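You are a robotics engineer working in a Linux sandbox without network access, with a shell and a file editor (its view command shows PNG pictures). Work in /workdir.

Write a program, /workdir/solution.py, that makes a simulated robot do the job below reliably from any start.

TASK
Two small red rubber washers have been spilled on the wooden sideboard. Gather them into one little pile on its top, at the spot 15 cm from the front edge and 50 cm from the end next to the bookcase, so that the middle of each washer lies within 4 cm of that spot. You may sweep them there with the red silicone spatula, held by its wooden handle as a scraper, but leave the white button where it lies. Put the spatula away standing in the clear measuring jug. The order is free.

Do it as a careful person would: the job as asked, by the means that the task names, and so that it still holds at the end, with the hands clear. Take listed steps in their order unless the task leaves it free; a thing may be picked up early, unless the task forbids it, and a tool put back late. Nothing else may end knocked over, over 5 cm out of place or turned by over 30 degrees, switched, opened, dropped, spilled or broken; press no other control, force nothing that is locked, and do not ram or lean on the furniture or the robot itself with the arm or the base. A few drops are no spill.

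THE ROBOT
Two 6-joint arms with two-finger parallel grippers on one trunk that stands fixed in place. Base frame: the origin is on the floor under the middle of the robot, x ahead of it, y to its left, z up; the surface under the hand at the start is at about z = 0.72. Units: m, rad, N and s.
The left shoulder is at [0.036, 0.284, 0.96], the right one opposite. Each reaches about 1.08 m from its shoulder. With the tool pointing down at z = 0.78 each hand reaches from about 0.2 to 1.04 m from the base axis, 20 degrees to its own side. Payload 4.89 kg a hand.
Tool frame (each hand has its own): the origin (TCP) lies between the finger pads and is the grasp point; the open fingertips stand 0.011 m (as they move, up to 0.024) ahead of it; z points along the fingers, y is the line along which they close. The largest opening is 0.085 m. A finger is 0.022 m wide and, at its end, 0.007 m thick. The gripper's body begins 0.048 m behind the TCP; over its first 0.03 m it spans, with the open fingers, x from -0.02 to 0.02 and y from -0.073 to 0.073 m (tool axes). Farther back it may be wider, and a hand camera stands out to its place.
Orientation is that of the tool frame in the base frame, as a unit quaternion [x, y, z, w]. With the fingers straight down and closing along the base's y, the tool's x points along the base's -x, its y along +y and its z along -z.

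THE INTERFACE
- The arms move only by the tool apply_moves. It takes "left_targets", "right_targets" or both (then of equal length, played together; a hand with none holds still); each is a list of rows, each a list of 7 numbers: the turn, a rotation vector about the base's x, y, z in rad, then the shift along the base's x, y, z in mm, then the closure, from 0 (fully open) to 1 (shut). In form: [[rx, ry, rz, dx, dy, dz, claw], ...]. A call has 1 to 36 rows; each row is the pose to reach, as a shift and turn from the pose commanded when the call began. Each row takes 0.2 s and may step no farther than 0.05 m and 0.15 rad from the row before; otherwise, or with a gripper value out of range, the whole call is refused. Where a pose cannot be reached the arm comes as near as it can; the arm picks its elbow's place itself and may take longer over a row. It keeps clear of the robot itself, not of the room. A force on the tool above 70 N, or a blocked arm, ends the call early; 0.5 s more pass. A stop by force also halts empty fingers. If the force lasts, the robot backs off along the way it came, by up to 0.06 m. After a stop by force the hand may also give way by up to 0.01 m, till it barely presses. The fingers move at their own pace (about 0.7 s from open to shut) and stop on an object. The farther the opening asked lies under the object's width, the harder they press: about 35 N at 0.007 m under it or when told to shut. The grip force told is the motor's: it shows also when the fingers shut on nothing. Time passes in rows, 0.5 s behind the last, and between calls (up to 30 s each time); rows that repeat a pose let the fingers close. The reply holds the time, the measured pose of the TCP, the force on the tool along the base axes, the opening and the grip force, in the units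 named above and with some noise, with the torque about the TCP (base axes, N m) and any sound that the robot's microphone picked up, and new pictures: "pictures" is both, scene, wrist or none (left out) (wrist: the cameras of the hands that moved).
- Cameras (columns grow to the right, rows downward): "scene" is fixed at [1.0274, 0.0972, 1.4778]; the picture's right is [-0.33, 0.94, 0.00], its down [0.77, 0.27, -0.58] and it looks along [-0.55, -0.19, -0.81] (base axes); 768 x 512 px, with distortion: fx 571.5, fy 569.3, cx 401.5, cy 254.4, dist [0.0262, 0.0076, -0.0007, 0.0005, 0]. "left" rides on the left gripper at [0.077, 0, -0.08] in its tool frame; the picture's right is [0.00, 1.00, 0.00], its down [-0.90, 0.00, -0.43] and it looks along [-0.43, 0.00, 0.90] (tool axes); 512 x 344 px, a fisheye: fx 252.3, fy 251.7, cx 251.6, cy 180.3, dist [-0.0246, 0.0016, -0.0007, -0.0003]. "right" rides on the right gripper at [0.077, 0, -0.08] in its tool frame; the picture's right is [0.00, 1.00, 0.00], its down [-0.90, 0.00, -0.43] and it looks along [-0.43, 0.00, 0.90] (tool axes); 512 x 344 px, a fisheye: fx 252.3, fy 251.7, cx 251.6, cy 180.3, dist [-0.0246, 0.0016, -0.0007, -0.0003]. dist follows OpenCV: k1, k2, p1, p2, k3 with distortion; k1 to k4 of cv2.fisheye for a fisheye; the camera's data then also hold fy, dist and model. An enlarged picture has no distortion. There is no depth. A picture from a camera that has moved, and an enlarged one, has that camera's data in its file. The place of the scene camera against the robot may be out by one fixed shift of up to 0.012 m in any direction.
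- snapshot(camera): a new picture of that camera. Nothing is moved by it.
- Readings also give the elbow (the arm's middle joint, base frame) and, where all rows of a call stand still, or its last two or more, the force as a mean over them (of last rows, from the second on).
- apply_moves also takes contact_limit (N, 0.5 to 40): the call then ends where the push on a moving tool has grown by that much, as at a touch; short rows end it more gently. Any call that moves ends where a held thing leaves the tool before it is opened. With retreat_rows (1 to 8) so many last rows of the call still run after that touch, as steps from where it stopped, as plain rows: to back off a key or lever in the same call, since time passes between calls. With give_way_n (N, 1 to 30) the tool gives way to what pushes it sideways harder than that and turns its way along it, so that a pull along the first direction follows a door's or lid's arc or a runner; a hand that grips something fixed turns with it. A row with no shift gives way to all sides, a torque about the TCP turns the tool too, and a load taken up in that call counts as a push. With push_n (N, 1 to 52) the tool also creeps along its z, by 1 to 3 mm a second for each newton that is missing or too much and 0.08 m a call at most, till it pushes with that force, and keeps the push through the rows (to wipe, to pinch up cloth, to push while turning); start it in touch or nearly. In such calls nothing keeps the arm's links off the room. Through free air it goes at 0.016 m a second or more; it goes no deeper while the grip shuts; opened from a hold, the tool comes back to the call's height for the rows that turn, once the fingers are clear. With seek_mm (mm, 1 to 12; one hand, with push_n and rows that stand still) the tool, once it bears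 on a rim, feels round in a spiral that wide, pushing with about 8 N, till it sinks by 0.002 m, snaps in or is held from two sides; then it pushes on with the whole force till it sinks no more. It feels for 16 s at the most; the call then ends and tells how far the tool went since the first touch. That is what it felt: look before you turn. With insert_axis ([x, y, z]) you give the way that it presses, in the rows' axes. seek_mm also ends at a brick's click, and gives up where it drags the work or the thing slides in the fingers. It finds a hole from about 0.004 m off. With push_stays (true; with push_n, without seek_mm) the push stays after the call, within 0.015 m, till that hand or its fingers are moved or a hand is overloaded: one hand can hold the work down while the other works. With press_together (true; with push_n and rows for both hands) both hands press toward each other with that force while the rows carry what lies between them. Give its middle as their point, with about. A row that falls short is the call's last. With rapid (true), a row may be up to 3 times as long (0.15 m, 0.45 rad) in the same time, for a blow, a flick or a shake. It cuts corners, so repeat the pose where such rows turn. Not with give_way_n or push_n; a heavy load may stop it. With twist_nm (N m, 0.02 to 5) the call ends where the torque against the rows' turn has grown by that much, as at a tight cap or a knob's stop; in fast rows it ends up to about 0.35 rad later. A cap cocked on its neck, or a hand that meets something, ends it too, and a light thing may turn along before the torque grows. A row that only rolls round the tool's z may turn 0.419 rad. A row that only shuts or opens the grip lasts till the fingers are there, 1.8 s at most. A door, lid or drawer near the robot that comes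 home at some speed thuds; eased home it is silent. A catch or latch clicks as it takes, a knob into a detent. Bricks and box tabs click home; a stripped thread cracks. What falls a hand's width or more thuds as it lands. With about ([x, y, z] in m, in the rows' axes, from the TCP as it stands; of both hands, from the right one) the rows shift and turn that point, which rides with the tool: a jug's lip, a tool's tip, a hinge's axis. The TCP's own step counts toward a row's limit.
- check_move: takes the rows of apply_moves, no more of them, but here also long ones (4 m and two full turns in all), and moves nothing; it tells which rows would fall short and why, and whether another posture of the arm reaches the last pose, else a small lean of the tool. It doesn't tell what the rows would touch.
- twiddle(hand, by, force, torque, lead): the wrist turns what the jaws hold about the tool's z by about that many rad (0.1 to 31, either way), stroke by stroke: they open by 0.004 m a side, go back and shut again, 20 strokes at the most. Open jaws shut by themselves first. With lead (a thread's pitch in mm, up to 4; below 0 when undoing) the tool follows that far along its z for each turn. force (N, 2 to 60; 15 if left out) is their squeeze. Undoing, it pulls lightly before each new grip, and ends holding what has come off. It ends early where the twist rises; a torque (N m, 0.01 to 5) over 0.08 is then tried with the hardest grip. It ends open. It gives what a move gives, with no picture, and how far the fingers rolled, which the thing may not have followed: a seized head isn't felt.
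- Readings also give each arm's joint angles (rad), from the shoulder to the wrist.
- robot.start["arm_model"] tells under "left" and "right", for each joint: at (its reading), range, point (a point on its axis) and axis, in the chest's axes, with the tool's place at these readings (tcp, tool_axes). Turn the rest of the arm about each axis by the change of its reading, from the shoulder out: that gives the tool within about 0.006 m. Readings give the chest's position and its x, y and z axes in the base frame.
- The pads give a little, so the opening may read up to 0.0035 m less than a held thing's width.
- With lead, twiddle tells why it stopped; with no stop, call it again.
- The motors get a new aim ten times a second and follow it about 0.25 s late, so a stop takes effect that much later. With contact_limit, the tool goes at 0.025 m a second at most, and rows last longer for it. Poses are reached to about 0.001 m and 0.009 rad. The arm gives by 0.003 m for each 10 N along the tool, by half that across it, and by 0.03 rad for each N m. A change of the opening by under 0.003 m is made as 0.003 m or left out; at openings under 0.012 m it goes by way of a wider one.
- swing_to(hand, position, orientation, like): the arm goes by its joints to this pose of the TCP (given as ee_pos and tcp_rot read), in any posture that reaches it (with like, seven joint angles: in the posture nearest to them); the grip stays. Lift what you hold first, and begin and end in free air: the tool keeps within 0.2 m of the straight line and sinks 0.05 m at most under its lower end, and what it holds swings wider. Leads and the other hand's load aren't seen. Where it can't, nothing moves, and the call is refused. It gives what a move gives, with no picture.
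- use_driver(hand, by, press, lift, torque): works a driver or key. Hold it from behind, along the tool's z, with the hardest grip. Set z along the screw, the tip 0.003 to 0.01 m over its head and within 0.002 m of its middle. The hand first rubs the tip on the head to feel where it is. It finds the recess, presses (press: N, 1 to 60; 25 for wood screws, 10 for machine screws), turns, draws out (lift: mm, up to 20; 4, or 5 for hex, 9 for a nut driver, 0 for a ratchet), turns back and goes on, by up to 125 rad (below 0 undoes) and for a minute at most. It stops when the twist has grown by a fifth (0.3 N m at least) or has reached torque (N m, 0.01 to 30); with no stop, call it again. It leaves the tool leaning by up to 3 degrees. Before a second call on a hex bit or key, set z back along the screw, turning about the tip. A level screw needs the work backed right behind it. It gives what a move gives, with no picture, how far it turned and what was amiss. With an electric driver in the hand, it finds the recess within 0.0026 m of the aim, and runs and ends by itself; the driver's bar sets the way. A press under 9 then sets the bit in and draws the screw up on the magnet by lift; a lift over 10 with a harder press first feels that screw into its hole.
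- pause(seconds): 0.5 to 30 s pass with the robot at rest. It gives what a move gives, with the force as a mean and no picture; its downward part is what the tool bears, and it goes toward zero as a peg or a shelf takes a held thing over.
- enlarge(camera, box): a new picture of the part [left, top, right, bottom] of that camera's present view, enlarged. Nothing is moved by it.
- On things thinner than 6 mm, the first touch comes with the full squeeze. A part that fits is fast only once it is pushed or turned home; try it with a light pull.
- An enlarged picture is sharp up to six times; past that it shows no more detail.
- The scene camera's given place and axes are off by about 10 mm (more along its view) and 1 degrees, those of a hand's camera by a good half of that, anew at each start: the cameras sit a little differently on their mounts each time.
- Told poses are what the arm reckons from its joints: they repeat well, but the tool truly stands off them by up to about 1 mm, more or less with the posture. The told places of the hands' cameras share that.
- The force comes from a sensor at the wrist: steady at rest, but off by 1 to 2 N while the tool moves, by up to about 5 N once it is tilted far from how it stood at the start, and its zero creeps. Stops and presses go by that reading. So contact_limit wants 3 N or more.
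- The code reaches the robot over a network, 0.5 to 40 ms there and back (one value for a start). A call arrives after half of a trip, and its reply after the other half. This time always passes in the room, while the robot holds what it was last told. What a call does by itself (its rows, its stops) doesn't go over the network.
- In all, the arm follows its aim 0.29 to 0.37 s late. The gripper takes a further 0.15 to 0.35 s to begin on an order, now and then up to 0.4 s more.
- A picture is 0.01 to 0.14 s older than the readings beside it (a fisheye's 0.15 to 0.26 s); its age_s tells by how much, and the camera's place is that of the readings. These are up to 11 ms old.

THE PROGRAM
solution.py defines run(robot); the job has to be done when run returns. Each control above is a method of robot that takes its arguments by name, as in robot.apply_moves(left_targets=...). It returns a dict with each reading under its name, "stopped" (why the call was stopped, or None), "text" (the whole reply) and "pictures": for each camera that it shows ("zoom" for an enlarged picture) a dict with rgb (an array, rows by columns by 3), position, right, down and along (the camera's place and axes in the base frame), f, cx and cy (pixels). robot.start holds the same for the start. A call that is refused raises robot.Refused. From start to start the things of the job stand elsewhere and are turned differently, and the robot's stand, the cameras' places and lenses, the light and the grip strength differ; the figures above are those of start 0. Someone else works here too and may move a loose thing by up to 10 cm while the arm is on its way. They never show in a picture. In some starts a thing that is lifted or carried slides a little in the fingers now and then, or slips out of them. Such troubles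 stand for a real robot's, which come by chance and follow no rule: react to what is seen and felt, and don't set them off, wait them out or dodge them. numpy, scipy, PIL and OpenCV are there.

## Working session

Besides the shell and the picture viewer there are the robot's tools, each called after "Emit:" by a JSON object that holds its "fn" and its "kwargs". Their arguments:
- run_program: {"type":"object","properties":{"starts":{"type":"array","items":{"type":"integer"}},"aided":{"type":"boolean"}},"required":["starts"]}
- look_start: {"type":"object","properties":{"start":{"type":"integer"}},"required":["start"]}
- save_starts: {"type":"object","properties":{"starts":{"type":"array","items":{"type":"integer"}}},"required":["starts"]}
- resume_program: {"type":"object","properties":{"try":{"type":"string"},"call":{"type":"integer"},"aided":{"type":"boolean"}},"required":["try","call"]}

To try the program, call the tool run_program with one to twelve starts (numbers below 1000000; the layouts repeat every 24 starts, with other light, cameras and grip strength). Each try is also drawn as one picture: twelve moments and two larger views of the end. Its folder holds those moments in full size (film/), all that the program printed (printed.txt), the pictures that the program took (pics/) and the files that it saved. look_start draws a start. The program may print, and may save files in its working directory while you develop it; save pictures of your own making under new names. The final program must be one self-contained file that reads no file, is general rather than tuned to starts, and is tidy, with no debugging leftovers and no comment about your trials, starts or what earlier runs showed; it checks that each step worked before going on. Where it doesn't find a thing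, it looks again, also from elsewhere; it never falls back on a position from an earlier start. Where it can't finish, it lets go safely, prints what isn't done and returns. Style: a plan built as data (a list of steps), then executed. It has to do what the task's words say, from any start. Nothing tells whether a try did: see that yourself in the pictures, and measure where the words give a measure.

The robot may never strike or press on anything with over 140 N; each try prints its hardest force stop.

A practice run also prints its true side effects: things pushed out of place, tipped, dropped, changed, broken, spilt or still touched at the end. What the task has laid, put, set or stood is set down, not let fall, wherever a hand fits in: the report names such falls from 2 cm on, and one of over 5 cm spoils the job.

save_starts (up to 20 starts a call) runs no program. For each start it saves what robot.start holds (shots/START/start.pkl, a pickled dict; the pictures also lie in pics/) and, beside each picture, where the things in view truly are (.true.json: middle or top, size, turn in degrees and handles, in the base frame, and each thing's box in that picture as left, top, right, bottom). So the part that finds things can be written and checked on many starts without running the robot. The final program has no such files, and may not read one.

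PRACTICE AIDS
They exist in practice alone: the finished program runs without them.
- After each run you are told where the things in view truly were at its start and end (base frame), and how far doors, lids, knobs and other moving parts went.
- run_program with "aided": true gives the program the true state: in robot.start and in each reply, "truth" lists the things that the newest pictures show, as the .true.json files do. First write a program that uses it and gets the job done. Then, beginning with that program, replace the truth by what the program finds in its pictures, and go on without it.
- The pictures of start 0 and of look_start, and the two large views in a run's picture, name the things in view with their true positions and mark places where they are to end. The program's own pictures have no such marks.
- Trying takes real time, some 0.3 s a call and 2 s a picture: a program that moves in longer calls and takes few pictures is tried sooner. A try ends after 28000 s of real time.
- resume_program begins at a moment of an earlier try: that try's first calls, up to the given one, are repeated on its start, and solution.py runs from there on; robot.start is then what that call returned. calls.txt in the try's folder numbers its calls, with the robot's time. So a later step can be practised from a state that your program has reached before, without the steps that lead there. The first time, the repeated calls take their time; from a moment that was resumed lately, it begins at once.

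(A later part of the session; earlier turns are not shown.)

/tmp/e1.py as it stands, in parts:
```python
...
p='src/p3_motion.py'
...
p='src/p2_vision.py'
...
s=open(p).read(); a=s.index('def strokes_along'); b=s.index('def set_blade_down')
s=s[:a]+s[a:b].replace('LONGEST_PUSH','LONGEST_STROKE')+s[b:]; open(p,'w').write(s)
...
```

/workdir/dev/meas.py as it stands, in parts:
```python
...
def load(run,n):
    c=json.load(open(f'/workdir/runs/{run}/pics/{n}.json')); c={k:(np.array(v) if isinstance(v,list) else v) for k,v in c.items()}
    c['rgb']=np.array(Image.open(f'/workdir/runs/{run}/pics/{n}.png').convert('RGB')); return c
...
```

```bash
cd /workdir; python - <<'E'
import pickle,glob,numpy as np
S=[s for f in sorted(glob.glob('/workdir/runs/028*/strokes.pkl')) for s in pickle.load(open(f,'rb'))]
for c in (.7,1.1):
    print(c,' | '.join('%s p%+.1f'%(' '.join('%.0f%s'%(p['gap'],'S'*bool(p['stop'])) for p in s['pushes']),s['piv']) for s in S if s['tilt']==-3 and s['clear']==c))
E
export OMP_NUM_THREADS=1; (python dev/mock.py {0..11} > /tmp/m1.txt &  python dev/mock.py {12..23} > /tmp/m2.txt; wait); cat /tmp/m1.txt /tmp/m2.txt | sed 's/|.*laid [^]]*] *[-0-9]*//' | cut -c1-170
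```

```text
0.7 9 2 p+3.6 | 14 12 9 3 p-3.1 | 10 6 p-1.9 | 13 12 11 6 p-1.8 | 12 8 6 p-2.6 | 14 13 12 9 7 p-2.5 | 14 10 8 5 p-2.4 | 14 12 9 6 p+2.6 | 13 8 6 p-2.7 | 10 6 p-2.4 | 18 15 13 11 9 5 p+3.1 | 11 7 p-2.0 | 9 8 7 p-2.0 | 12 10 9 5 p-2.9 | 9 7 p-1.6 | 15 14 12 9 3 p+3.9 | 15 12 10 9 7 5 p-2.4 | 10 6 p-2.5 | 10 8 6 p-2.3 | 12 8 6 p+4.4 | 11 2 p-1.1 | 10 5 p-1.6
1.1 10 4 p+3.5 | 10 3S p+3.1 | 11 9 8 7 5 p-2.2 | 10 6 p-2.1 | 11 7 p-1.8 | 12 6S p-2.4 | 8 4 p-3.0 | 12 9 4 p-2.8 | 12 9 6 p+2.5 | 14 12 12 6 p-3.1 | 11 6 p-2.7 | 11 6 p-2.5 | 15 10 7 5 p-2.7 | 14 8 6 p-1.9 | 12 8 8 6 p-2.1 | 10 9 7 p-1.6 | 12 8 2 p+3.1 | 12 9 7 p-1.5 | 13 13 9 7 5 p-2.4 | 14 11 11 12S p+2.2 | 9 7 2 p-3.4 | 13 11 8 6 p-2.2 | 9 4 p-2.5 | 15 11 1 p+3.2 | 9 3 p-2.5 | 19 16 13 7 2 p-2.8 | 10 5 p-1.5
0 170s hold 82 risk 26 trav5.7 swee18.6 travJ1.1 cpu 14 l:a27,L0.222 11b 11f jug | [14, 11] 
1 172s hold 91 risk 5 trav2.8 swee2.2 cpu 5 l:a27,L0.222 11f 11f jug | [15, 10] 
2 184s hold 107 risk 8 trav7.1 cpu 3 l:a27,L0.222 11f 11f jug | [18, 10] 
3 213s hold 148 risk 65 trav9.8 swee52.8 travJ2.2 cpu 5 l:a27,L0.222 11f 4f 11f 11f jug | [13, 11] 
4 177s hold 99 risk 14 trav4.8 swee8.6 cpu 2 l:a27,L0.222 11f 11f jug | [9, 19] 
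5 198s hold 133 risk 57 trav5.5 swee48.7 travJ2.1 cpu 4 l:a27,L0.222 11f 11f 4f jug | [10, 15] 
6 142s hold 75 risk 18 trav2.2 swee14.2 travJ1.9 cpu 4 l:a27,L0.223 11f 11f jug | [3, 21] 
7 167s hold 85 risk 38 trav5.7 swee30.2 travJ2.1 cpu 4 l:a27,L0.222 11b 11f jug | [21, 13] 
8 167s hold 93 risk 18 trav4.3 swee10.0 travJ3.2 cpu 3 l:a27,L0.222 11f 11f jug | [19, 9] 
9 170s hold 91 risk 22 trav5.0 swee14.9 travJ2.1 cpu 3 l:a27,L0.222 11f 11f jug | [15, 14] 
10 158s hold 79 risk 22 trav6.2 swee12.0 travJ3.3 cpu 2 l:a27,L0.222 11f 11f jug | [14, 12] 
11 161s hold 82 risk 6 trav4.1 swee0.9 cpu 2 l:a27,L0.222 11f 11f jug | [14, 14] 
12 154s hold 89 risk 9 trav4.1 swee4.6 cpu 2 l:a27,L0.222 11f 11f jug | [15, 12] 
13 212s hold 144 risk 53 trav9.1 swee40.7 travJ3.5 cpu 5 l:a27,L0.222 11f 11f 11f 11f jug | [13, 14] 
14 184s hold 117 risk 15 trav4.5 swee8.1 travJ2.6 cpu 4 l:a27,L0.222 11f 11f 11f jug | [18, 7] 
15 189s hold 120 risk 41 trav7.0 swee33.1 cpu 3 l:a27,L0.222 11f 11f 11f jug | [17, 21] 
16 149s hold 84 risk 22 trav6.0 swee15.3 travJ0.5 cpu 2 l:a27,L0.222 11f 11f jug | [13, 14] 
17 155s hold 91 risk 25 trav6.7 swee16.1 travJ1.7 cpu 2 l:a27,L0.222 11f 11f jug | [16, 15] 
18 175s hold 96 risk 23 trav3.3 swee16.1 travJ3.1 cpu 1 l:a27,L0.222 11f 11f jug | [15, 10] 
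19 163s hold 97 risk 22 trav4.0 swee14.2 travJ3.7 cpu 2 l:a27,L0.222 11f 11f jug | [10, 14] 
20 172s hold 94 risk 23 trav6.8 swee14.9 travJ1.5 cpu 2 l:a27,L0.222 11f 11f jug | [4, 20] 
21 172s hold 107 risk 19 trav3.1 swee14.5 travJ1.5 cpu 2 l:a27,L0.223 11f 11f 11f jug | [16, 10] 
22 233s hold 155 risk 48 trav6.2 swee38.6 travJ2.8 cpu 5 l:a27,L0.222 11f 0f* 11f 11f jug | [10, 15] 
23 180s hold 118 risk 47 trav5.6 swee36.9 travJ4.4 cpu 3 l:a27,L0.222 11b 11f 4f jug | [16, 19] 
```

```bash
cd /workdir; ls; wc -l src/*; cat dev/build.sh
```

```text
dev
pics
runs
shots
solution.py
src
src_v1
src_v2
src_v3
src_v4
start0
tab.py
  287 src/p1_geometry.py
  485 src/p2_vision.py
  249 src/p3_motion.py
  181 src/p4_looking.py
  174 src/p5_spatula.py
  173 src/p6_sweep.py
  118 src/p7_plan.py
 1667 total
cd /workdir; cat src/p*.py > solution.py; [ "$1" = final ] || cat dev/rec.py >> solution.py; python3 -c "exec(open('/workdir/solution.py').read())"
```

```bash
cd /workdir; cat src/p6_sweep*
```

```text
# ---------------------------------------------------------------------------- sweeping

# The blade skims just over the top with its tip ahead, like a scraper. A stroke's style is the
# blade's tilt, the face that pushes, and how far behind the washer it comes down.
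Style = namedtuple('Style', 'tilt face behind cost')
STYLES = [Style(np.radians(tilt), face, behind, tilt_cost + face_cost + behind_cost)
          for tilt, tilt_cost in ((11, 0), (4, 0.06), (0, 0.18), (-8, 0.35))
          for face, face_cost in ((1, 0), (-1, 0.08))
          for behind, behind_cost in ((0.028, 0), (0.021, 0.05))]
SKIM, BLADE_HOVER, BLADE_TO_WASHER, WASHERS_APART = 0.0007, 0.022, 0.014, 0.026
LONGEST_STROKE, LONGEST_PUSH, PUSH_STEP = 0.1, 0.045, 0.005

Stroke = namedtuple('Stroke', 'cost style blade target')
Stroke.__doc__ = """A straight stroke: the blade's pose at its start, and where the washer is to go."""


def best_stroke(job, name, washer, target):
    """The best stroke from here to the target that the arm can make, or None."""
    hand, room, way = job.left, job.room, unit(level(target - washer))
    tilt, face, behind, cost = np.array(STYLES).T[..., None, None]
    part = np.linspace(0, 1, 4)[:, None]
    tips = level((1 - part) * (washer - behind * way) + part * (target - BLADE_TO_WASHER * way)) + TOP_Z * UP
    blades = pose_of(tips, face * way, np.sin(tilt) * way - np.cos(tilt) * UP)
    tools = shifted((blades @ np.linalg.inv(hand.hold))[:, :, None], np.array([0.001, BLADE_HOVER])[:, None] * UP)
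    cost = (cost.ravel() + 0.1 * np.array([job.stalls[style.tilt, style.face] for style in STYLES])
            + (0.04 + gap(washer, target)) * (1 + room.exposure(blades).mean(1))
            + 0.1 * hand.arm.toil(hand.pose, tools[:, 0, 1]))
    cost[~hand.arm.reaches(tools).all((1, 2)) | (room.board.inset(tips[:, 0]) < 0.002)] = np.inf
    for index in np.argsort(cost)[:np.isfinite(cost).sum()]:
        if hand.room_left(tools[index, 0], (name,)).min() > 0 and hand.room_left(tools[index, 1:], (0, 1)).min() > 0:
            return Stroke(cost[index], STYLES[index], blades[index, 0], target)
    return None


def strokes_along(job, name, washer, target):
    """The strokes that take a washer straight to the target, or None."""
    line = np.linspace(washer, target, 30)
    if any(distance.min() < min(distance[0], WASHER_RADIUS + 0.008) - 1e-4 for obstacle, distance
           in job.room.distances(line).items() if obstacle in ('jug', 'metronome', 'button')):
        return None
    stops = np.linspace(washer, target, int(np.ceil(gap(washer, target) / LONGEST_STROKE)) + 1)
    strokes = list(itertools.takewhile(bool, (best_stroke(job, name, *part) for part in zip(stops, stops[1:]))))
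    return strokes if len(strokes) == len(stops) - 1 else None


def pushed_along(other, washer, targets):
    """Where the other washer ends when this one is swept straight to each target."""
    way = unit(level(targets - washer))
    ahead = np.sum((other - washer) * way, -1)
    aside = np.abs(np.cross(way, other - washer)[..., 2])
    front = gap(targets, washer) + np.sqrt(np.maximum(WASHERS_APART ** 2 - aside ** 2, 0))
    caught = (ahead > -0.03) & (aside < BLADE_HALF_WIDTH + 0.008)
    return other + np.where(caught, np.maximum(front - ahead, 0), 0)[..., None] * way


def plan_stroke(job, name):
    """The first stroke on the best way to the pile: straight, or round one corner."""
    room, washer = job.room, job.room.washers[name]
    spot, other = level(room.spot) + washer[2] * UP, room.washers.get(1 - name, washer + 1)
    radius, angle = grid((0.005, 0.01, 0.015, 0.02), np.radians(np.arange(0, 360, 30)))
    goals = spot + radius[:, None] * heading(angle)
    corners = top_cells(room.board, 0.02, WASHER_HEIGHT / 2).reshape(-1, 3)
    out, back = gap(corners, washer), gap(corners, spot)
    corners = corners[(room.board.inset(corners) > 0.045) & (out > 0.025) & (back > 0.04)
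                      & (out + back < gap(washer, spot) + 0.3)]

    def ways_from(start, count):
        """The best goals from this place, each with how untidy it leaves the pile."""
        moved = pushed_along(other, start, goals)
        partner = moved if gap(other, spot) < 0.06 else goals + WASHERS_APART * unit(level(other - spot))
        untidy = (gap(goals, spot) ** 2 + gap(partner, spot) ** 2) / 0.004 + 3 * gap(moved, other)
        untidy[gap(goals, start) < 0.006] = np.inf
        return [(untidy[index], goals[index]) for index in np.argsort(untidy)[:count]]

    ways = [(untidy, [washer, goal]) for untidy, goal in ways_from(washer, 12)]
    ways += [(untidy + 0.2 + 3 * gap(pushed_along(other, washer, corner), other), [washer, corner, goal])
             for corner in corners for untidy, goal in ways_from(corner, 2)]
    bounds = [extra + sum(0.04 * np.ceil(length / LONGEST_STROKE) + length for length in gap(way[1:], way[:-1]))
              for extra, way in ways]
    best, first, tries = np.inf, None, 0
    for index in np.argsort(bounds):
        if bounds[index] > best or tries > 15:
            break
        extra, way = ways[index]
        legs = list(itertools.takewhile(bool, (strokes_along(job, name, *leg) for leg in zip(way, way[1:]))))
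        cost = extra + sum(stroke.cost for leg in legs for stroke in leg)
        if len(legs) == len(way) - 1 and cost < best:
            best, first = cost, legs[0][0]._replace(target=way[1])
        tries += first is not None
    if first is None:
        raise Setback('no way was found to sweep a washer to the spot')
    return first


def set_blade_down(hand, blade):
    """Feel for the top, which also tells how far the spatula stands out of the fingers."""
    tools = shifted(blade @ np.linalg.inv(hand.hold), np.array([0.006, -0.015])[:, None] * UP)
    touched = hand.move(tools, (0.004, 0.001), limit=3)
    height = hand.tip[2] - TOP_Z
    hand.hold = shifted(hand.hold, height * hand.hold[:3, 2])
    if not touched or height > 0.012:
        raise Setback('the blade did not find the top where it should be')


def next_push(job, name, stroke, way):
    """The blade's shifts for a push on toward the target, and the washer's shift; None if it can't go on.

    A washer that has drifted toward a corner of the blade is first brought back to its middle.
    """
    hand, washer = job.left, job.room.washers[name]
    offset, remaining = level(washer - hand.tip), level(stroke.target - washer)
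    ahead, aside = offset @ way - BLADE_TO_WASHER, offset - (offset @ way) * way
    if (not -0.008 < ahead < 0.03 or np.linalg.norm(aside) > 0.02
            or remaining @ way < max(0.9 * np.linalg.norm(remaining), 0.005)
            or (hand.pose @ hand.hold)[:3, 2] @ stroke.blade[:3, 2] < np.cos(0.06)):
        return None
    advance = remaining / np.ceil(np.linalg.norm(remaining) / LONGEST_PUSH)
    back = min(ahead - 0.004, 0) * way
    centred = [back, back + aside, ahead * way + aside + advance], [0 * way, ahead * way + advance]
    for shifts in centred[int(np.linalg.norm(aside) < 0.005):]:
        tools = shifted(hand.pose, np.linspace(shifts[-2], shifts[-1], 5) + 0.002 * UP)
        if hand.room_left(tools, (0, 1)).min() > -0.005:
            return np.array(shifts), advance
    return None


def strays(job):
    """The washers that are still to be swept, the nearest to the spot first."""
    room = job.room
    allowed = 0.027 if job.rounds[sweep] < 10 else SPOT_RADIUS - 0.008
    away = {name: gap(place, room.spot) for name, place in room.washers.items() if name not in room.missing}
    return sorted((name for name in away if away[name] > allowed), key=away.get)


def gathered(job):
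    room = job.room
    return not room.missing & {0, 1} and all(gap(place, room.spot) < SPOT_RADIUS - 0.004
                                             for place in room.washers.values())


def sweep(job):
    """Set the blade down behind a washer, and push for as long as the washer is seen in front of it."""
    hand, room, name = job.left, job.room, strays(job)[0]
    job.stalls[sweep] += 1
    if job.stalls[sweep] % 5 == 0:
        put_down(job)
        raise Setback('the strokes get nowhere, so the spatula is taken anew')
    stroke, start = plan_stroke(job, name), room.washers[name]
    way = unit(level(stroke.target - start))
    job.stalls[stroke.style.tilt, stroke.style.face] += 1
    hand.travel(shifted(stroke.blade @ np.linalg.inv(hand.hold), BLADE_HOVER * UP))
    job.look(hand)
    if gap(room.washers[name], start) > 0.007 or not hand.holds_as_scraper():
        return
    set_blade_down(hand, stroke.blade)
    lift, seen, jammed = SKIM * UP, {name}, False
    while name in seen and not jammed and (push := next_push(job, name, stroke, way)):
        before = room.washers[name]
        jammed = hand.move(shifted(hand.pose, lift + push[0]), PUSH_STEP, limit=4)
        room.washers[name] = before + (0 if jammed else push[1])
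        lift, seen = 0 * UP, job.look(hand)
        jammed |= gap(room.washers[name], before) < 0.003
    hand.move(shifted(hand.pose, np.array([0.002, BLADE_HOVER])[:, None] * UP - 0.008 * way), 0.012)
    if name not in seen:
        seen = job.look(hand)
    for _ in range(2):
        if name not in seen:
            seen = job.look_at(hand, room.washers[name])
    if gap(room.washers[name], start) > 0.3 * min(gap(start, stroke.target), LONGEST_STROKE):
        job.stalls.clear()
    job.expect(name, seen, 'a washer')
```

```bash
cd /workdir; cat src/p3_motion*; cat src/p7_plan*
```

```text
# ---------------------------------------------------------------------------- moving among the things

class Room:
    """What is known of the sideboard and of the things on it. The washers are named 0 and 1."""

    MARGINS = {'sideboard': 0.0, 'spatula': 0.002, 'button': 0.005, 0: 0.002, 1: 0.002}

    def __init__(self):
        self.board = self.button = self.metronome = self.jug = self.jug_handle = self.spatula = None
        self.washers = {}
        self.missing = {0, 1, 'spatula', 'jug'}
        self.surveyed = self.stowed = False

    @property
    def spot(self):
        return self.board.at(*SPOT)

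    def distances(self, points):
        """For each obstacle by name, how far the points are from it."""
        local, depth = self.board.local(points), self.board.depth
        found = {'trunk': box_distance(points, *Arm.BEAM), 'wall': depth + 0.005 - local[..., 1]}
        if not self.surveyed:
            found['unseen'] = box_distance(local, (-2, 0, -1), (2, depth, 0.24))
            return found
        found['sideboard'] = np.minimum(box_distance(local, (0, 0, -1), (2, depth, 0)),
                                        box_distance(local, (0, -0.04, -1), (2, 0, -0.07)))
        found['bookcase'] = box_distance(local, (-2, BOOKCASE_FRONT, -1), (BOOKCASE_SIDE, 2, 2))
        for name, place in [*self.washers.items(), ('button', self.button)]:
            if place is not None:
                found[name] = column_distance(points, place, (WASHER_RADIUS,) * 2, (-1, WASHER_HEIGHT / 2))
        if self.metronome is not None:
            found['metronome'] = self._from_metronome(local - self.board.local(self.metronome))
        if self.jug is not None:
            found['jug'] = self._from_jug(points)
        if self.stowed:
            found['spatula'] = column_distance(points, self.jug, (0.05, 0.11), (JUG_HEIGHT, SPATULA_LENGTH))
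        elif self.spatula is not None:
            inside = (points - self.spatula[:3, 3]) @ self.spatula[:3, :3]
            half = SPATULA_THICKNESS / 2
            found['spatula'] = np.minimum(*(
                box_distance(inside, (-half, -width, -length), (half, width, 0)) for width, length in
                ((BLADE_HALF_WIDTH, BLADE_LENGTH), (HANDLE_HALF_WIDTH, SPATULA_LENGTH))))
        return found

    @staticmethod
    def _from_metronome(local):
        """The tapered case, with the rod and its catch in front and the key at the side."""
        half = np.interp(local[..., 2], (0, METRONOME_HEIGHT), (METRONOME_HALF_FOOT, METRONOME_HALF_TOP))
        high = np.stack([half, half, np.full_like(half, METRONOME_HEIGHT)], -1)
        return np.min([box_distance(local, -high, high),
                       box_distance(local, (-0.015, -0.068, 0.05), (0.015, 0, 0.20)),
                       box_distance(local, (-0.020, -0.087, 0.05), (0.020, 0, 0.075)),
                       box_distance(local, (-0.085, -0.015, 0.015), (0, 0.015, 0.045))], 0)

    def _from_jug(self, points):
        """The body with its spout and handle; a handle that wasn't made out may be on any side."""
        body = column_distance(points, self.jug, (JUG_FOOT_RADIUS, JUG_RIM_RADIUS + 0.002), (0, JUG_HEIGHT))
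        if self.jug_handle is None:
            return np.minimum(body, column_distance(points, self.jug, (0.107, 0.107), (0.035, JUG_HEIGHT)))
        inside = (points - self.jug) @ pose_of(self.jug, heading(self.jug_handle), UP)[:3, :3]
        return np.min([body, box_distance(inside, (0, -0.014, 0.035), (0.107, 0.014, 0.135)),
                       box_distance(inside, (-0.072, -0.014, 0.12), (0, 0.014, JUG_HEIGHT))], 0)

    def clearances(self, balls, ignore=()):
        """The room that sets of balls leave beyond each obstacle's margin, along a new last axis."""
        return np.stack([(distance - balls[..., 3]).min(-1) - self.MARGINS.get(name, 0.012)
                         for name, distance in self.distances(balls[..., :3]).items()
                         if name not in ignore], -1)

    def exposure(self, spatulas):
        """From 0 to about 1, how badly the spatula would land if it fell from these poses.

        It topples over a flat side, and needs a stretch of bare top there.
        """
        tip, axis = spatulas[..., :3, 3], spatulas[..., :3, 2]
        height = np.maximum(np.minimum(tip, tip - SPATULA_LENGTH * axis)[..., 2] - TOP_Z, 0)
        sides = heading(np.add.outer((-np.pi / 2, np.pi / 2), azimuth(spatulas[..., :3, 1])))
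        stretch = 0.11 + 0.11 * np.abs(axis[..., 2]) + 0.3 * height
        harm = np.clip(0.25 - self.board.inset(tip + stretch[..., None] * sides) / 0.04, 0, 1)
        for place, radius, weight in ((self.metronome, 0.12, 1.0), (self.jug, 0.085, 0.4)):
            if place is not None:
                nearest = np.clip(np.sum((place - tip) * sides, -1, keepdims=True), 0.05, SPATULA_LENGTH)
                harm = np.maximum(harm, weight * np.clip((radius - gap(tip + nearest * sides, place)) / 0.03, 0, 1))
        chance = np.clip(0.5 - 5 * np.sum(sides * axis, -1), 0, 1)
        return np.sum(chance * harm, 0) + height


class Hand:
    """One arm with its gripper. While it holds the spatula, hold is the spatula's pose in the tool frame."""

    def __init__(self, name, job):
        self.name, self.job, self.arm = name, job, Arm(name, job.readings)
        self.opening, self.hold = FULL_OPENING, None
        picture = job.readings['pictures'][name]
        self.camera = np.linalg.inv(self.pose) @ pose_of(picture['position'], picture['right'], picture['along'])

    def reading(self, name):
        return np.array(self.job.readings[f'{self.name}_{name}'])

    @property
    def pose(self):
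        axes = Rotation.from_quat(self.reading('tcp_rot')).as_matrix()
        return pose_of(self.reading('ee_pos'), axes[:, 0], axes[:, 2])

    @property
    def tip(self):
        """Where the held spatula's tip is."""
        return (self.pose @ self.hold)[:3, 3]

    @property
    def pivot(self):
        """What goes straight in a move, in the tool frame: the scraper's tip, or else the TCP."""
        return self.hold if self.holds_as_scraper() else np.eye(4)

    @property
    def other(self):
        return next(hand for hand in self.job.hands if hand is not self)

    def balls(self, poses, **state):
        """Balls that fill the arm and its load at these poses; the state may give another opening or hold."""
        hold = state.get('hold', self.hold)
        balls = self.arm.balls(poses, state.get('opening', self.reading('grip_width')))
        return balls if hold is None else np.concatenate([balls, placed(poses @ hold, spatula_balls())], -2)

    def clearances(self, poses, ignore=(), **state):
        """The room left to each obstacle and to the other, parked arm, along a new last axis."""
        balls, other = self.balls(poses, **state), self.other.arm.balls(self.other.arm.parked(), FULL_OPENING)
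        apart = (cdist(balls[..., :3].reshape(-1, 3), other[:, :3]) - other[:, 3]).min(1)
        apart = (apart.reshape(balls.shape[:-1]) - balls[..., 3]).min(-1, keepdims=True)
        return np.concatenate([self.job.room.clearances(balls, ignore), apart - 0.03], -1)

    def room_left(self, poses, ignore=(), **state):
        """The least clearance at each pose; minus infinity where the pose is out of reach."""
        left = np.where(self.arm.reaches(poses), 0.0, -np.inf)
        within = np.isfinite(left)
        if within.any():
            left[within] = self.clearances(poses[within], ignore, **state).min(-1)
        return left

    def exposure(self, poses):
        return np.zeros(poses.shape[:-2]) if self.hold is None else self.job.room.exposure(poses @ self.hold)

    def leg_costs(self, poses, **state):
        """For the leg between any two of these poses: how long it takes, and more where a load is exposed."""
        hold, toil = state.get('hold', self.hold), self.arm.toil(poses[:, None], poses)
        if hold is None:
            return 0.05 + toil
        loads = poses @ hold
        x, _, z, tip = np.moveaxis((loads[:, None] + loads)[..., :3, :] / 2, -1, 0)
        halfway = self.job.room.exposure(pose_of(tip, x + 0.01 * loads[:, :3, 1], z + 0.01 * loads[:, :3, 1]))
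        ends = self.job.room.exposure(loads)
        return (0.05 + toil) * (1 + 3 * (ends[:, None] + 2 * halfway + ends))

    def route(self, start, end, ignore=(), **state):
        """Waypoints of a short way with room to spare, or None. A load is kept low and away from the edges."""
        board = self.job.room.board

        def round_about(pose):
            inward, (along, backward, _) = unit(level(self.arm.base - pose[:3, 3])), board.axes
            shifts = [up * (UP + share * inward) for up in (0.03, 0.08, 0.16, 0.26) for share in (0, 0.6)]
            shifts += [up * UP + 0.06 * side for up in (0, 0.16) for side in (along, -along, backward, -backward)]
            if self.holds_as_scraper():
                to_middle = (0.235 - board.local((pose @ self.hold)[:3, 3])[1]) * backward
                shifts += [to_middle + side * along for side in (-0.08, 0, 0.08)]
            return shifted(pose, np.array([*shifts, 0.12 * inward, -0.08 * pose[:3, 2]]))

        def is_free(nodes, least, first, last):
            poses = self.arm.way(nodes[first], nodes[last], self.pivot, 0.012, 0.05)
            return (np.all(self.arm.reaches(poses) | (effort(poses, start) < 0.015))
                    and np.all(self.clearances(poses, ignore, **state) >= least))

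        _, y, _, origin = (start @ self.pivot)[:3].T
        upright = pose_of(origin, np.cross(UP, y), -UP) @ np.linalg.inv(self.pivot)
        stops = [upright, *self.arm.between(start, end, (0, 0.5, 1), self.pivot)]
        stops = np.concatenate([[upright], *map(round_about, stops)])
        at_ends = self.clearances(np.stack([start, end]), ignore, **state).min(0) - 0.003
        for spare in (0.014, 0.004):
            least = np.minimum(at_ends, spare)
            free = self.arm.reaches(stops) & np.all(self.clearances(stops, ignore, **state) >= least, -1)
            nodes = np.concatenate([[start], stops[free], [end]])
            path = cheapest_path(self.leg_costs(nodes, **state), functools.partial(is_free, nodes, least),
                                 np.exp(-effort(nodes[:, None], nodes) / 0.08))
            if path is not None:
                return nodes[path]
        return None

    def move(self, waypoints, step=0.04, limit=None):
        """Go straight from waypoint to waypoint; with a force limit, tell whether a touch ended it."""
        waypoints, rows = np.reshape(waypoints, (-1, 4, 4)), []
        for start, end, shift in zip([self.pose, *waypoints], waypoints, np.broadcast_to(step, len(waypoints))):
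            rows += [*self.arm.way(start, end, self.pivot, shift, 0.13), end]
        rows = np.array(rows + rows[-1:])
        while len(rows):
            count = np.argmax(np.append(turn_between(rows[:36], self.pose) > 2.8, True))
            part, rows = rows[:count], rows[count:]
            turns = Rotation.from_matrix(part[:, :3, :3] @ self.pose[:3, :3].T).as_rotvec()
            shifts = 1000 * (part[:, :3, 3] - self.pose[:3, 3])
            stopped = self._play(np.hstack([turns, shifts]), **({'contact_limit': limit} if limit else {}))
            if self.hold is not None and not self.pinches():
                self.hold = None
                self.job.room.missing.add('spatula')
                raise Setback('the spatula slipped out of the fingers')
            if stopped and limit:
                return True
            if stopped or effort(self.pose, part[-1]) > 0.012:
                raise Setback(f'the {self.name} arm did not get through: {stopped}')
        return False

    def travel(self, poses):
        """Travel to this pose, or to the first of these poses that a way leads to."""
        self.other.park()
        self._find_way(poses)

    def _find_way(self, poses):
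        for pose in np.reshape(poses, (-1, 4, 4))[:8]:
            if effort(self.pose, pose) < 0.002:
                return
            waypoints = self.route(self.pose, pose)
            if waypoints is not None:
                self.move(waypoints)
                return
        raise Setback(f'there is no free way for the {self.name} arm')

    def park(self):
        if not self.is_parked():
            self._find_way(self.arm.parked())

    def is_parked(self):
        return effort(self.pose, self.arm.parked()) < 0.01

    def open_to(self, opening):
        if opening != self.opening:
            self.opening = opening
            self._play(np.zeros((2, 6)))

    def pinches(self):
        """Whether the fingers stand as far apart as the handle is wide."""
        return abs(self.reading('grip_width') - 2 * HANDLE_HALF_WIDTH) < 0.007

    def holds_as_scraper(self):
        """Whether it has the handle near its end and nearly in line, with enough of it between the pads."""
        return (self.hold is not None and self.hold[2, 2] > np.cos(np.radians(37)) and self.hold[0, 0] > 0
                and 0.195 < held_length(self.hold) < SPATULA_LENGTH - 0.014)

    def _play(self, rows, **options):
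        rows = np.column_stack([rows, np.full(len(rows), 1 - self.opening / FULL_OPENING)]).tolist()
        return self.job.call('apply_moves', **{f'{self.name}_targets': rows}, **options)['stopped']


# ---------------------------------------------------------------------------- putting the spatula away

JUG_LEAN = np.radians(20)


def ways_into_jug(job):
    """For each way to lean the spatula into the jug, best first: the tool's poses from above to the floor."""
    hand, foot = job.left, job.room.jug
    swing, face = grid(np.radians(np.arange(-180, 180, 15)), (-1, 1))
    away = heading(azimuth(foot - hand.arm.base) + swing)[:, None]
    part = np.linspace(0, 1, 5)[:, None]
    tips = foot + 0.02 * part * away + ((JUG_HEIGHT + 0.025) * (1 - part) + JUG_FLOOR * part) * UP
    axis = np.sin(JUG_LEAN) * away - np.cos(JUG_LEAN) * UP
    tools = pose_of(tips, face[:, None, None] * away, axis) @ np.linalg.inv(hand.hold)
    drawn_back = shifted(tools[:, -1], -0.1 * tools[:, -1, :3, 2])
    good = ((hand.room_left(tools, ('jug', 'sideboard')).min(1) > 0.005)
            & (hand.room_left(drawn_back, ('jug', 'sideboard')) > 0))
    cost = hand.arm.toil(hand.pose, tools[:, 0]) + 0.8 * hand.exposure(tools[:, 0])
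    return tools[good][np.argsort(cost[good])]


def stand_in_jug(job):
    """Lean the spatula into the jug till it touches the floor, let go, and draw the hand back."""
    hand, room = job.left, job.room
    ways, pile_stood = ways_into_jug(job), gathered(job)
    hand.travel(ways[:, 0])
    seen = job.look(hand)
    if 'jug' not in seen:
        job.expect('jug', job.look_at(hand, room.jug + JUG_WATER * UP, through=('jug',)), 'the jug')
        return
    ways = ways_into_jug(job)
    ways = ways[np.argsort(effort(ways[:, 0], hand.pose))]
    if len(ways) == 0 or effort(ways[0, 0], hand.pose) > 0.025 or gathered(job) < pile_stood:
        return
    above, floor = ways[0, 0], ways[0, -1]
    touched = hand.move([above, shifted(floor, 0.012 * UP), shifted(floor, -0.02 * UP)], (0.005, 0.005, 0.0015), limit=3)
    job.look(hand)
    stands = touched and hand.tip[2] < TOP_Z + 0.025 and gap(hand.tip, room.jug) < JUG_FOOT_RADIUS
    if not stands or gathered(job) < pile_stood:
        hand.move(above, 0.01)
        raise Setback('a washer has been moved' if stands else 'the blade did not come to the floor of the jug')
    hand.hold, room.stowed = None, True
    hand.open_to(HANDLE_OPENING)
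    hand.move(shifted(hand.pose, -0.1 * hand.pose[:3, 2]), 0.012)
    job.expect('spatula', job.look_at(hand, room.jug + JUG_WATER * UP, through=('jug',)), 'the spatula')


def clear_hands(job):
    """Raise the hands out of the way, after a last look at the pile."""
    try:
        if not job.left.is_parked():
            job.look_at(job.left, job.room.spot)
    finally:
        for hand in job.hands:
            hand.park()


def recover(job):
    """After a setback, open empty fingers and lift off whatever they were near."""
    for hand in job.hands:
        if hand.hold is None and hand.opening == 0:
            hand.open_to(HANDLE_OPENING)
        lifted = shifted(hand.pose, 0.03 * UP)
        if (job.room.surveyed and not hand.is_parked() and hand.arm.reaches(lifted)
                and hand.room_left(hand.pose[None])[0] < 0.012):
            hand.move(lifted, 0.012)


# ---------------------------------------------------------------------------- the plan

Step = namedtuple('Step', 'goal action ready done rounds')

PLAN = [
    Step('measure the sideboard', survey, rounds=3,
         ready=lambda job: True,
         done=lambda job: job.room.surveyed),
    Step('find the washers, the spatula and the jug', search, rounds=20,
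         ready=lambda job: job.room.surveyed,
         done=lambda job: not job.room.missing),
    Step('take the spatula by its handle', take_spatula, rounds=18,
         ready=lambda job: not job.room.missing & {'spatula', 'jug'},
         done=lambda job: job.left.holds_as_scraper() or job.room.stowed),
    Step('sweep the washers together at the spot', sweep, rounds=40,
         ready=lambda job: job.left.holds_as_scraper(),
         done=lambda job: not strays(job)),
    Step('stand the spatula in the jug', stand_in_jug, rounds=8,
         ready=lambda job: job.left.hold is not None,
         done=lambda job: job.room.stowed),
    Step('let go of the spatula', put_down, rounds=3,
         ready=lambda job: True,
         done=lambda job: not holder(job)),
    Step('clear the hands', clear_hands, rounds=3,
         ready=lambda job: job.room.surveyed and not holder(job),
         done=lambda job: all(hand.is_parked() for hand in job.hands)),
]


def next_step(job):
    """The first step that can be taken and isn't done, or None."""
    return next((step for step in PLAN if job.rounds[step.action] < step.rounds
                 and step.ready(job) and not step.done(job)), None)


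def run(robot):
    job = Job(robot)
    while step := next_step(job):
        job.rounds[step.action] += 1
        try:
            step.action(job)
        except Setback as setback:
            print(f'Trying to {step.goal}: {setback}.')
            with contextlib.suppress(Setback):
                recover(job)
    results = {'the washers lie at the spot': job.room.surveyed and gathered(job),
               'the spatula stands in the jug': job.room.stowed and 'spatula' not in job.room.missing,
               'the hands are clear': all(hand.is_parked() for hand in job.hands)}
    for result, holds in results.items():
        print('Done:' if holds else 'Not done:', result)
```

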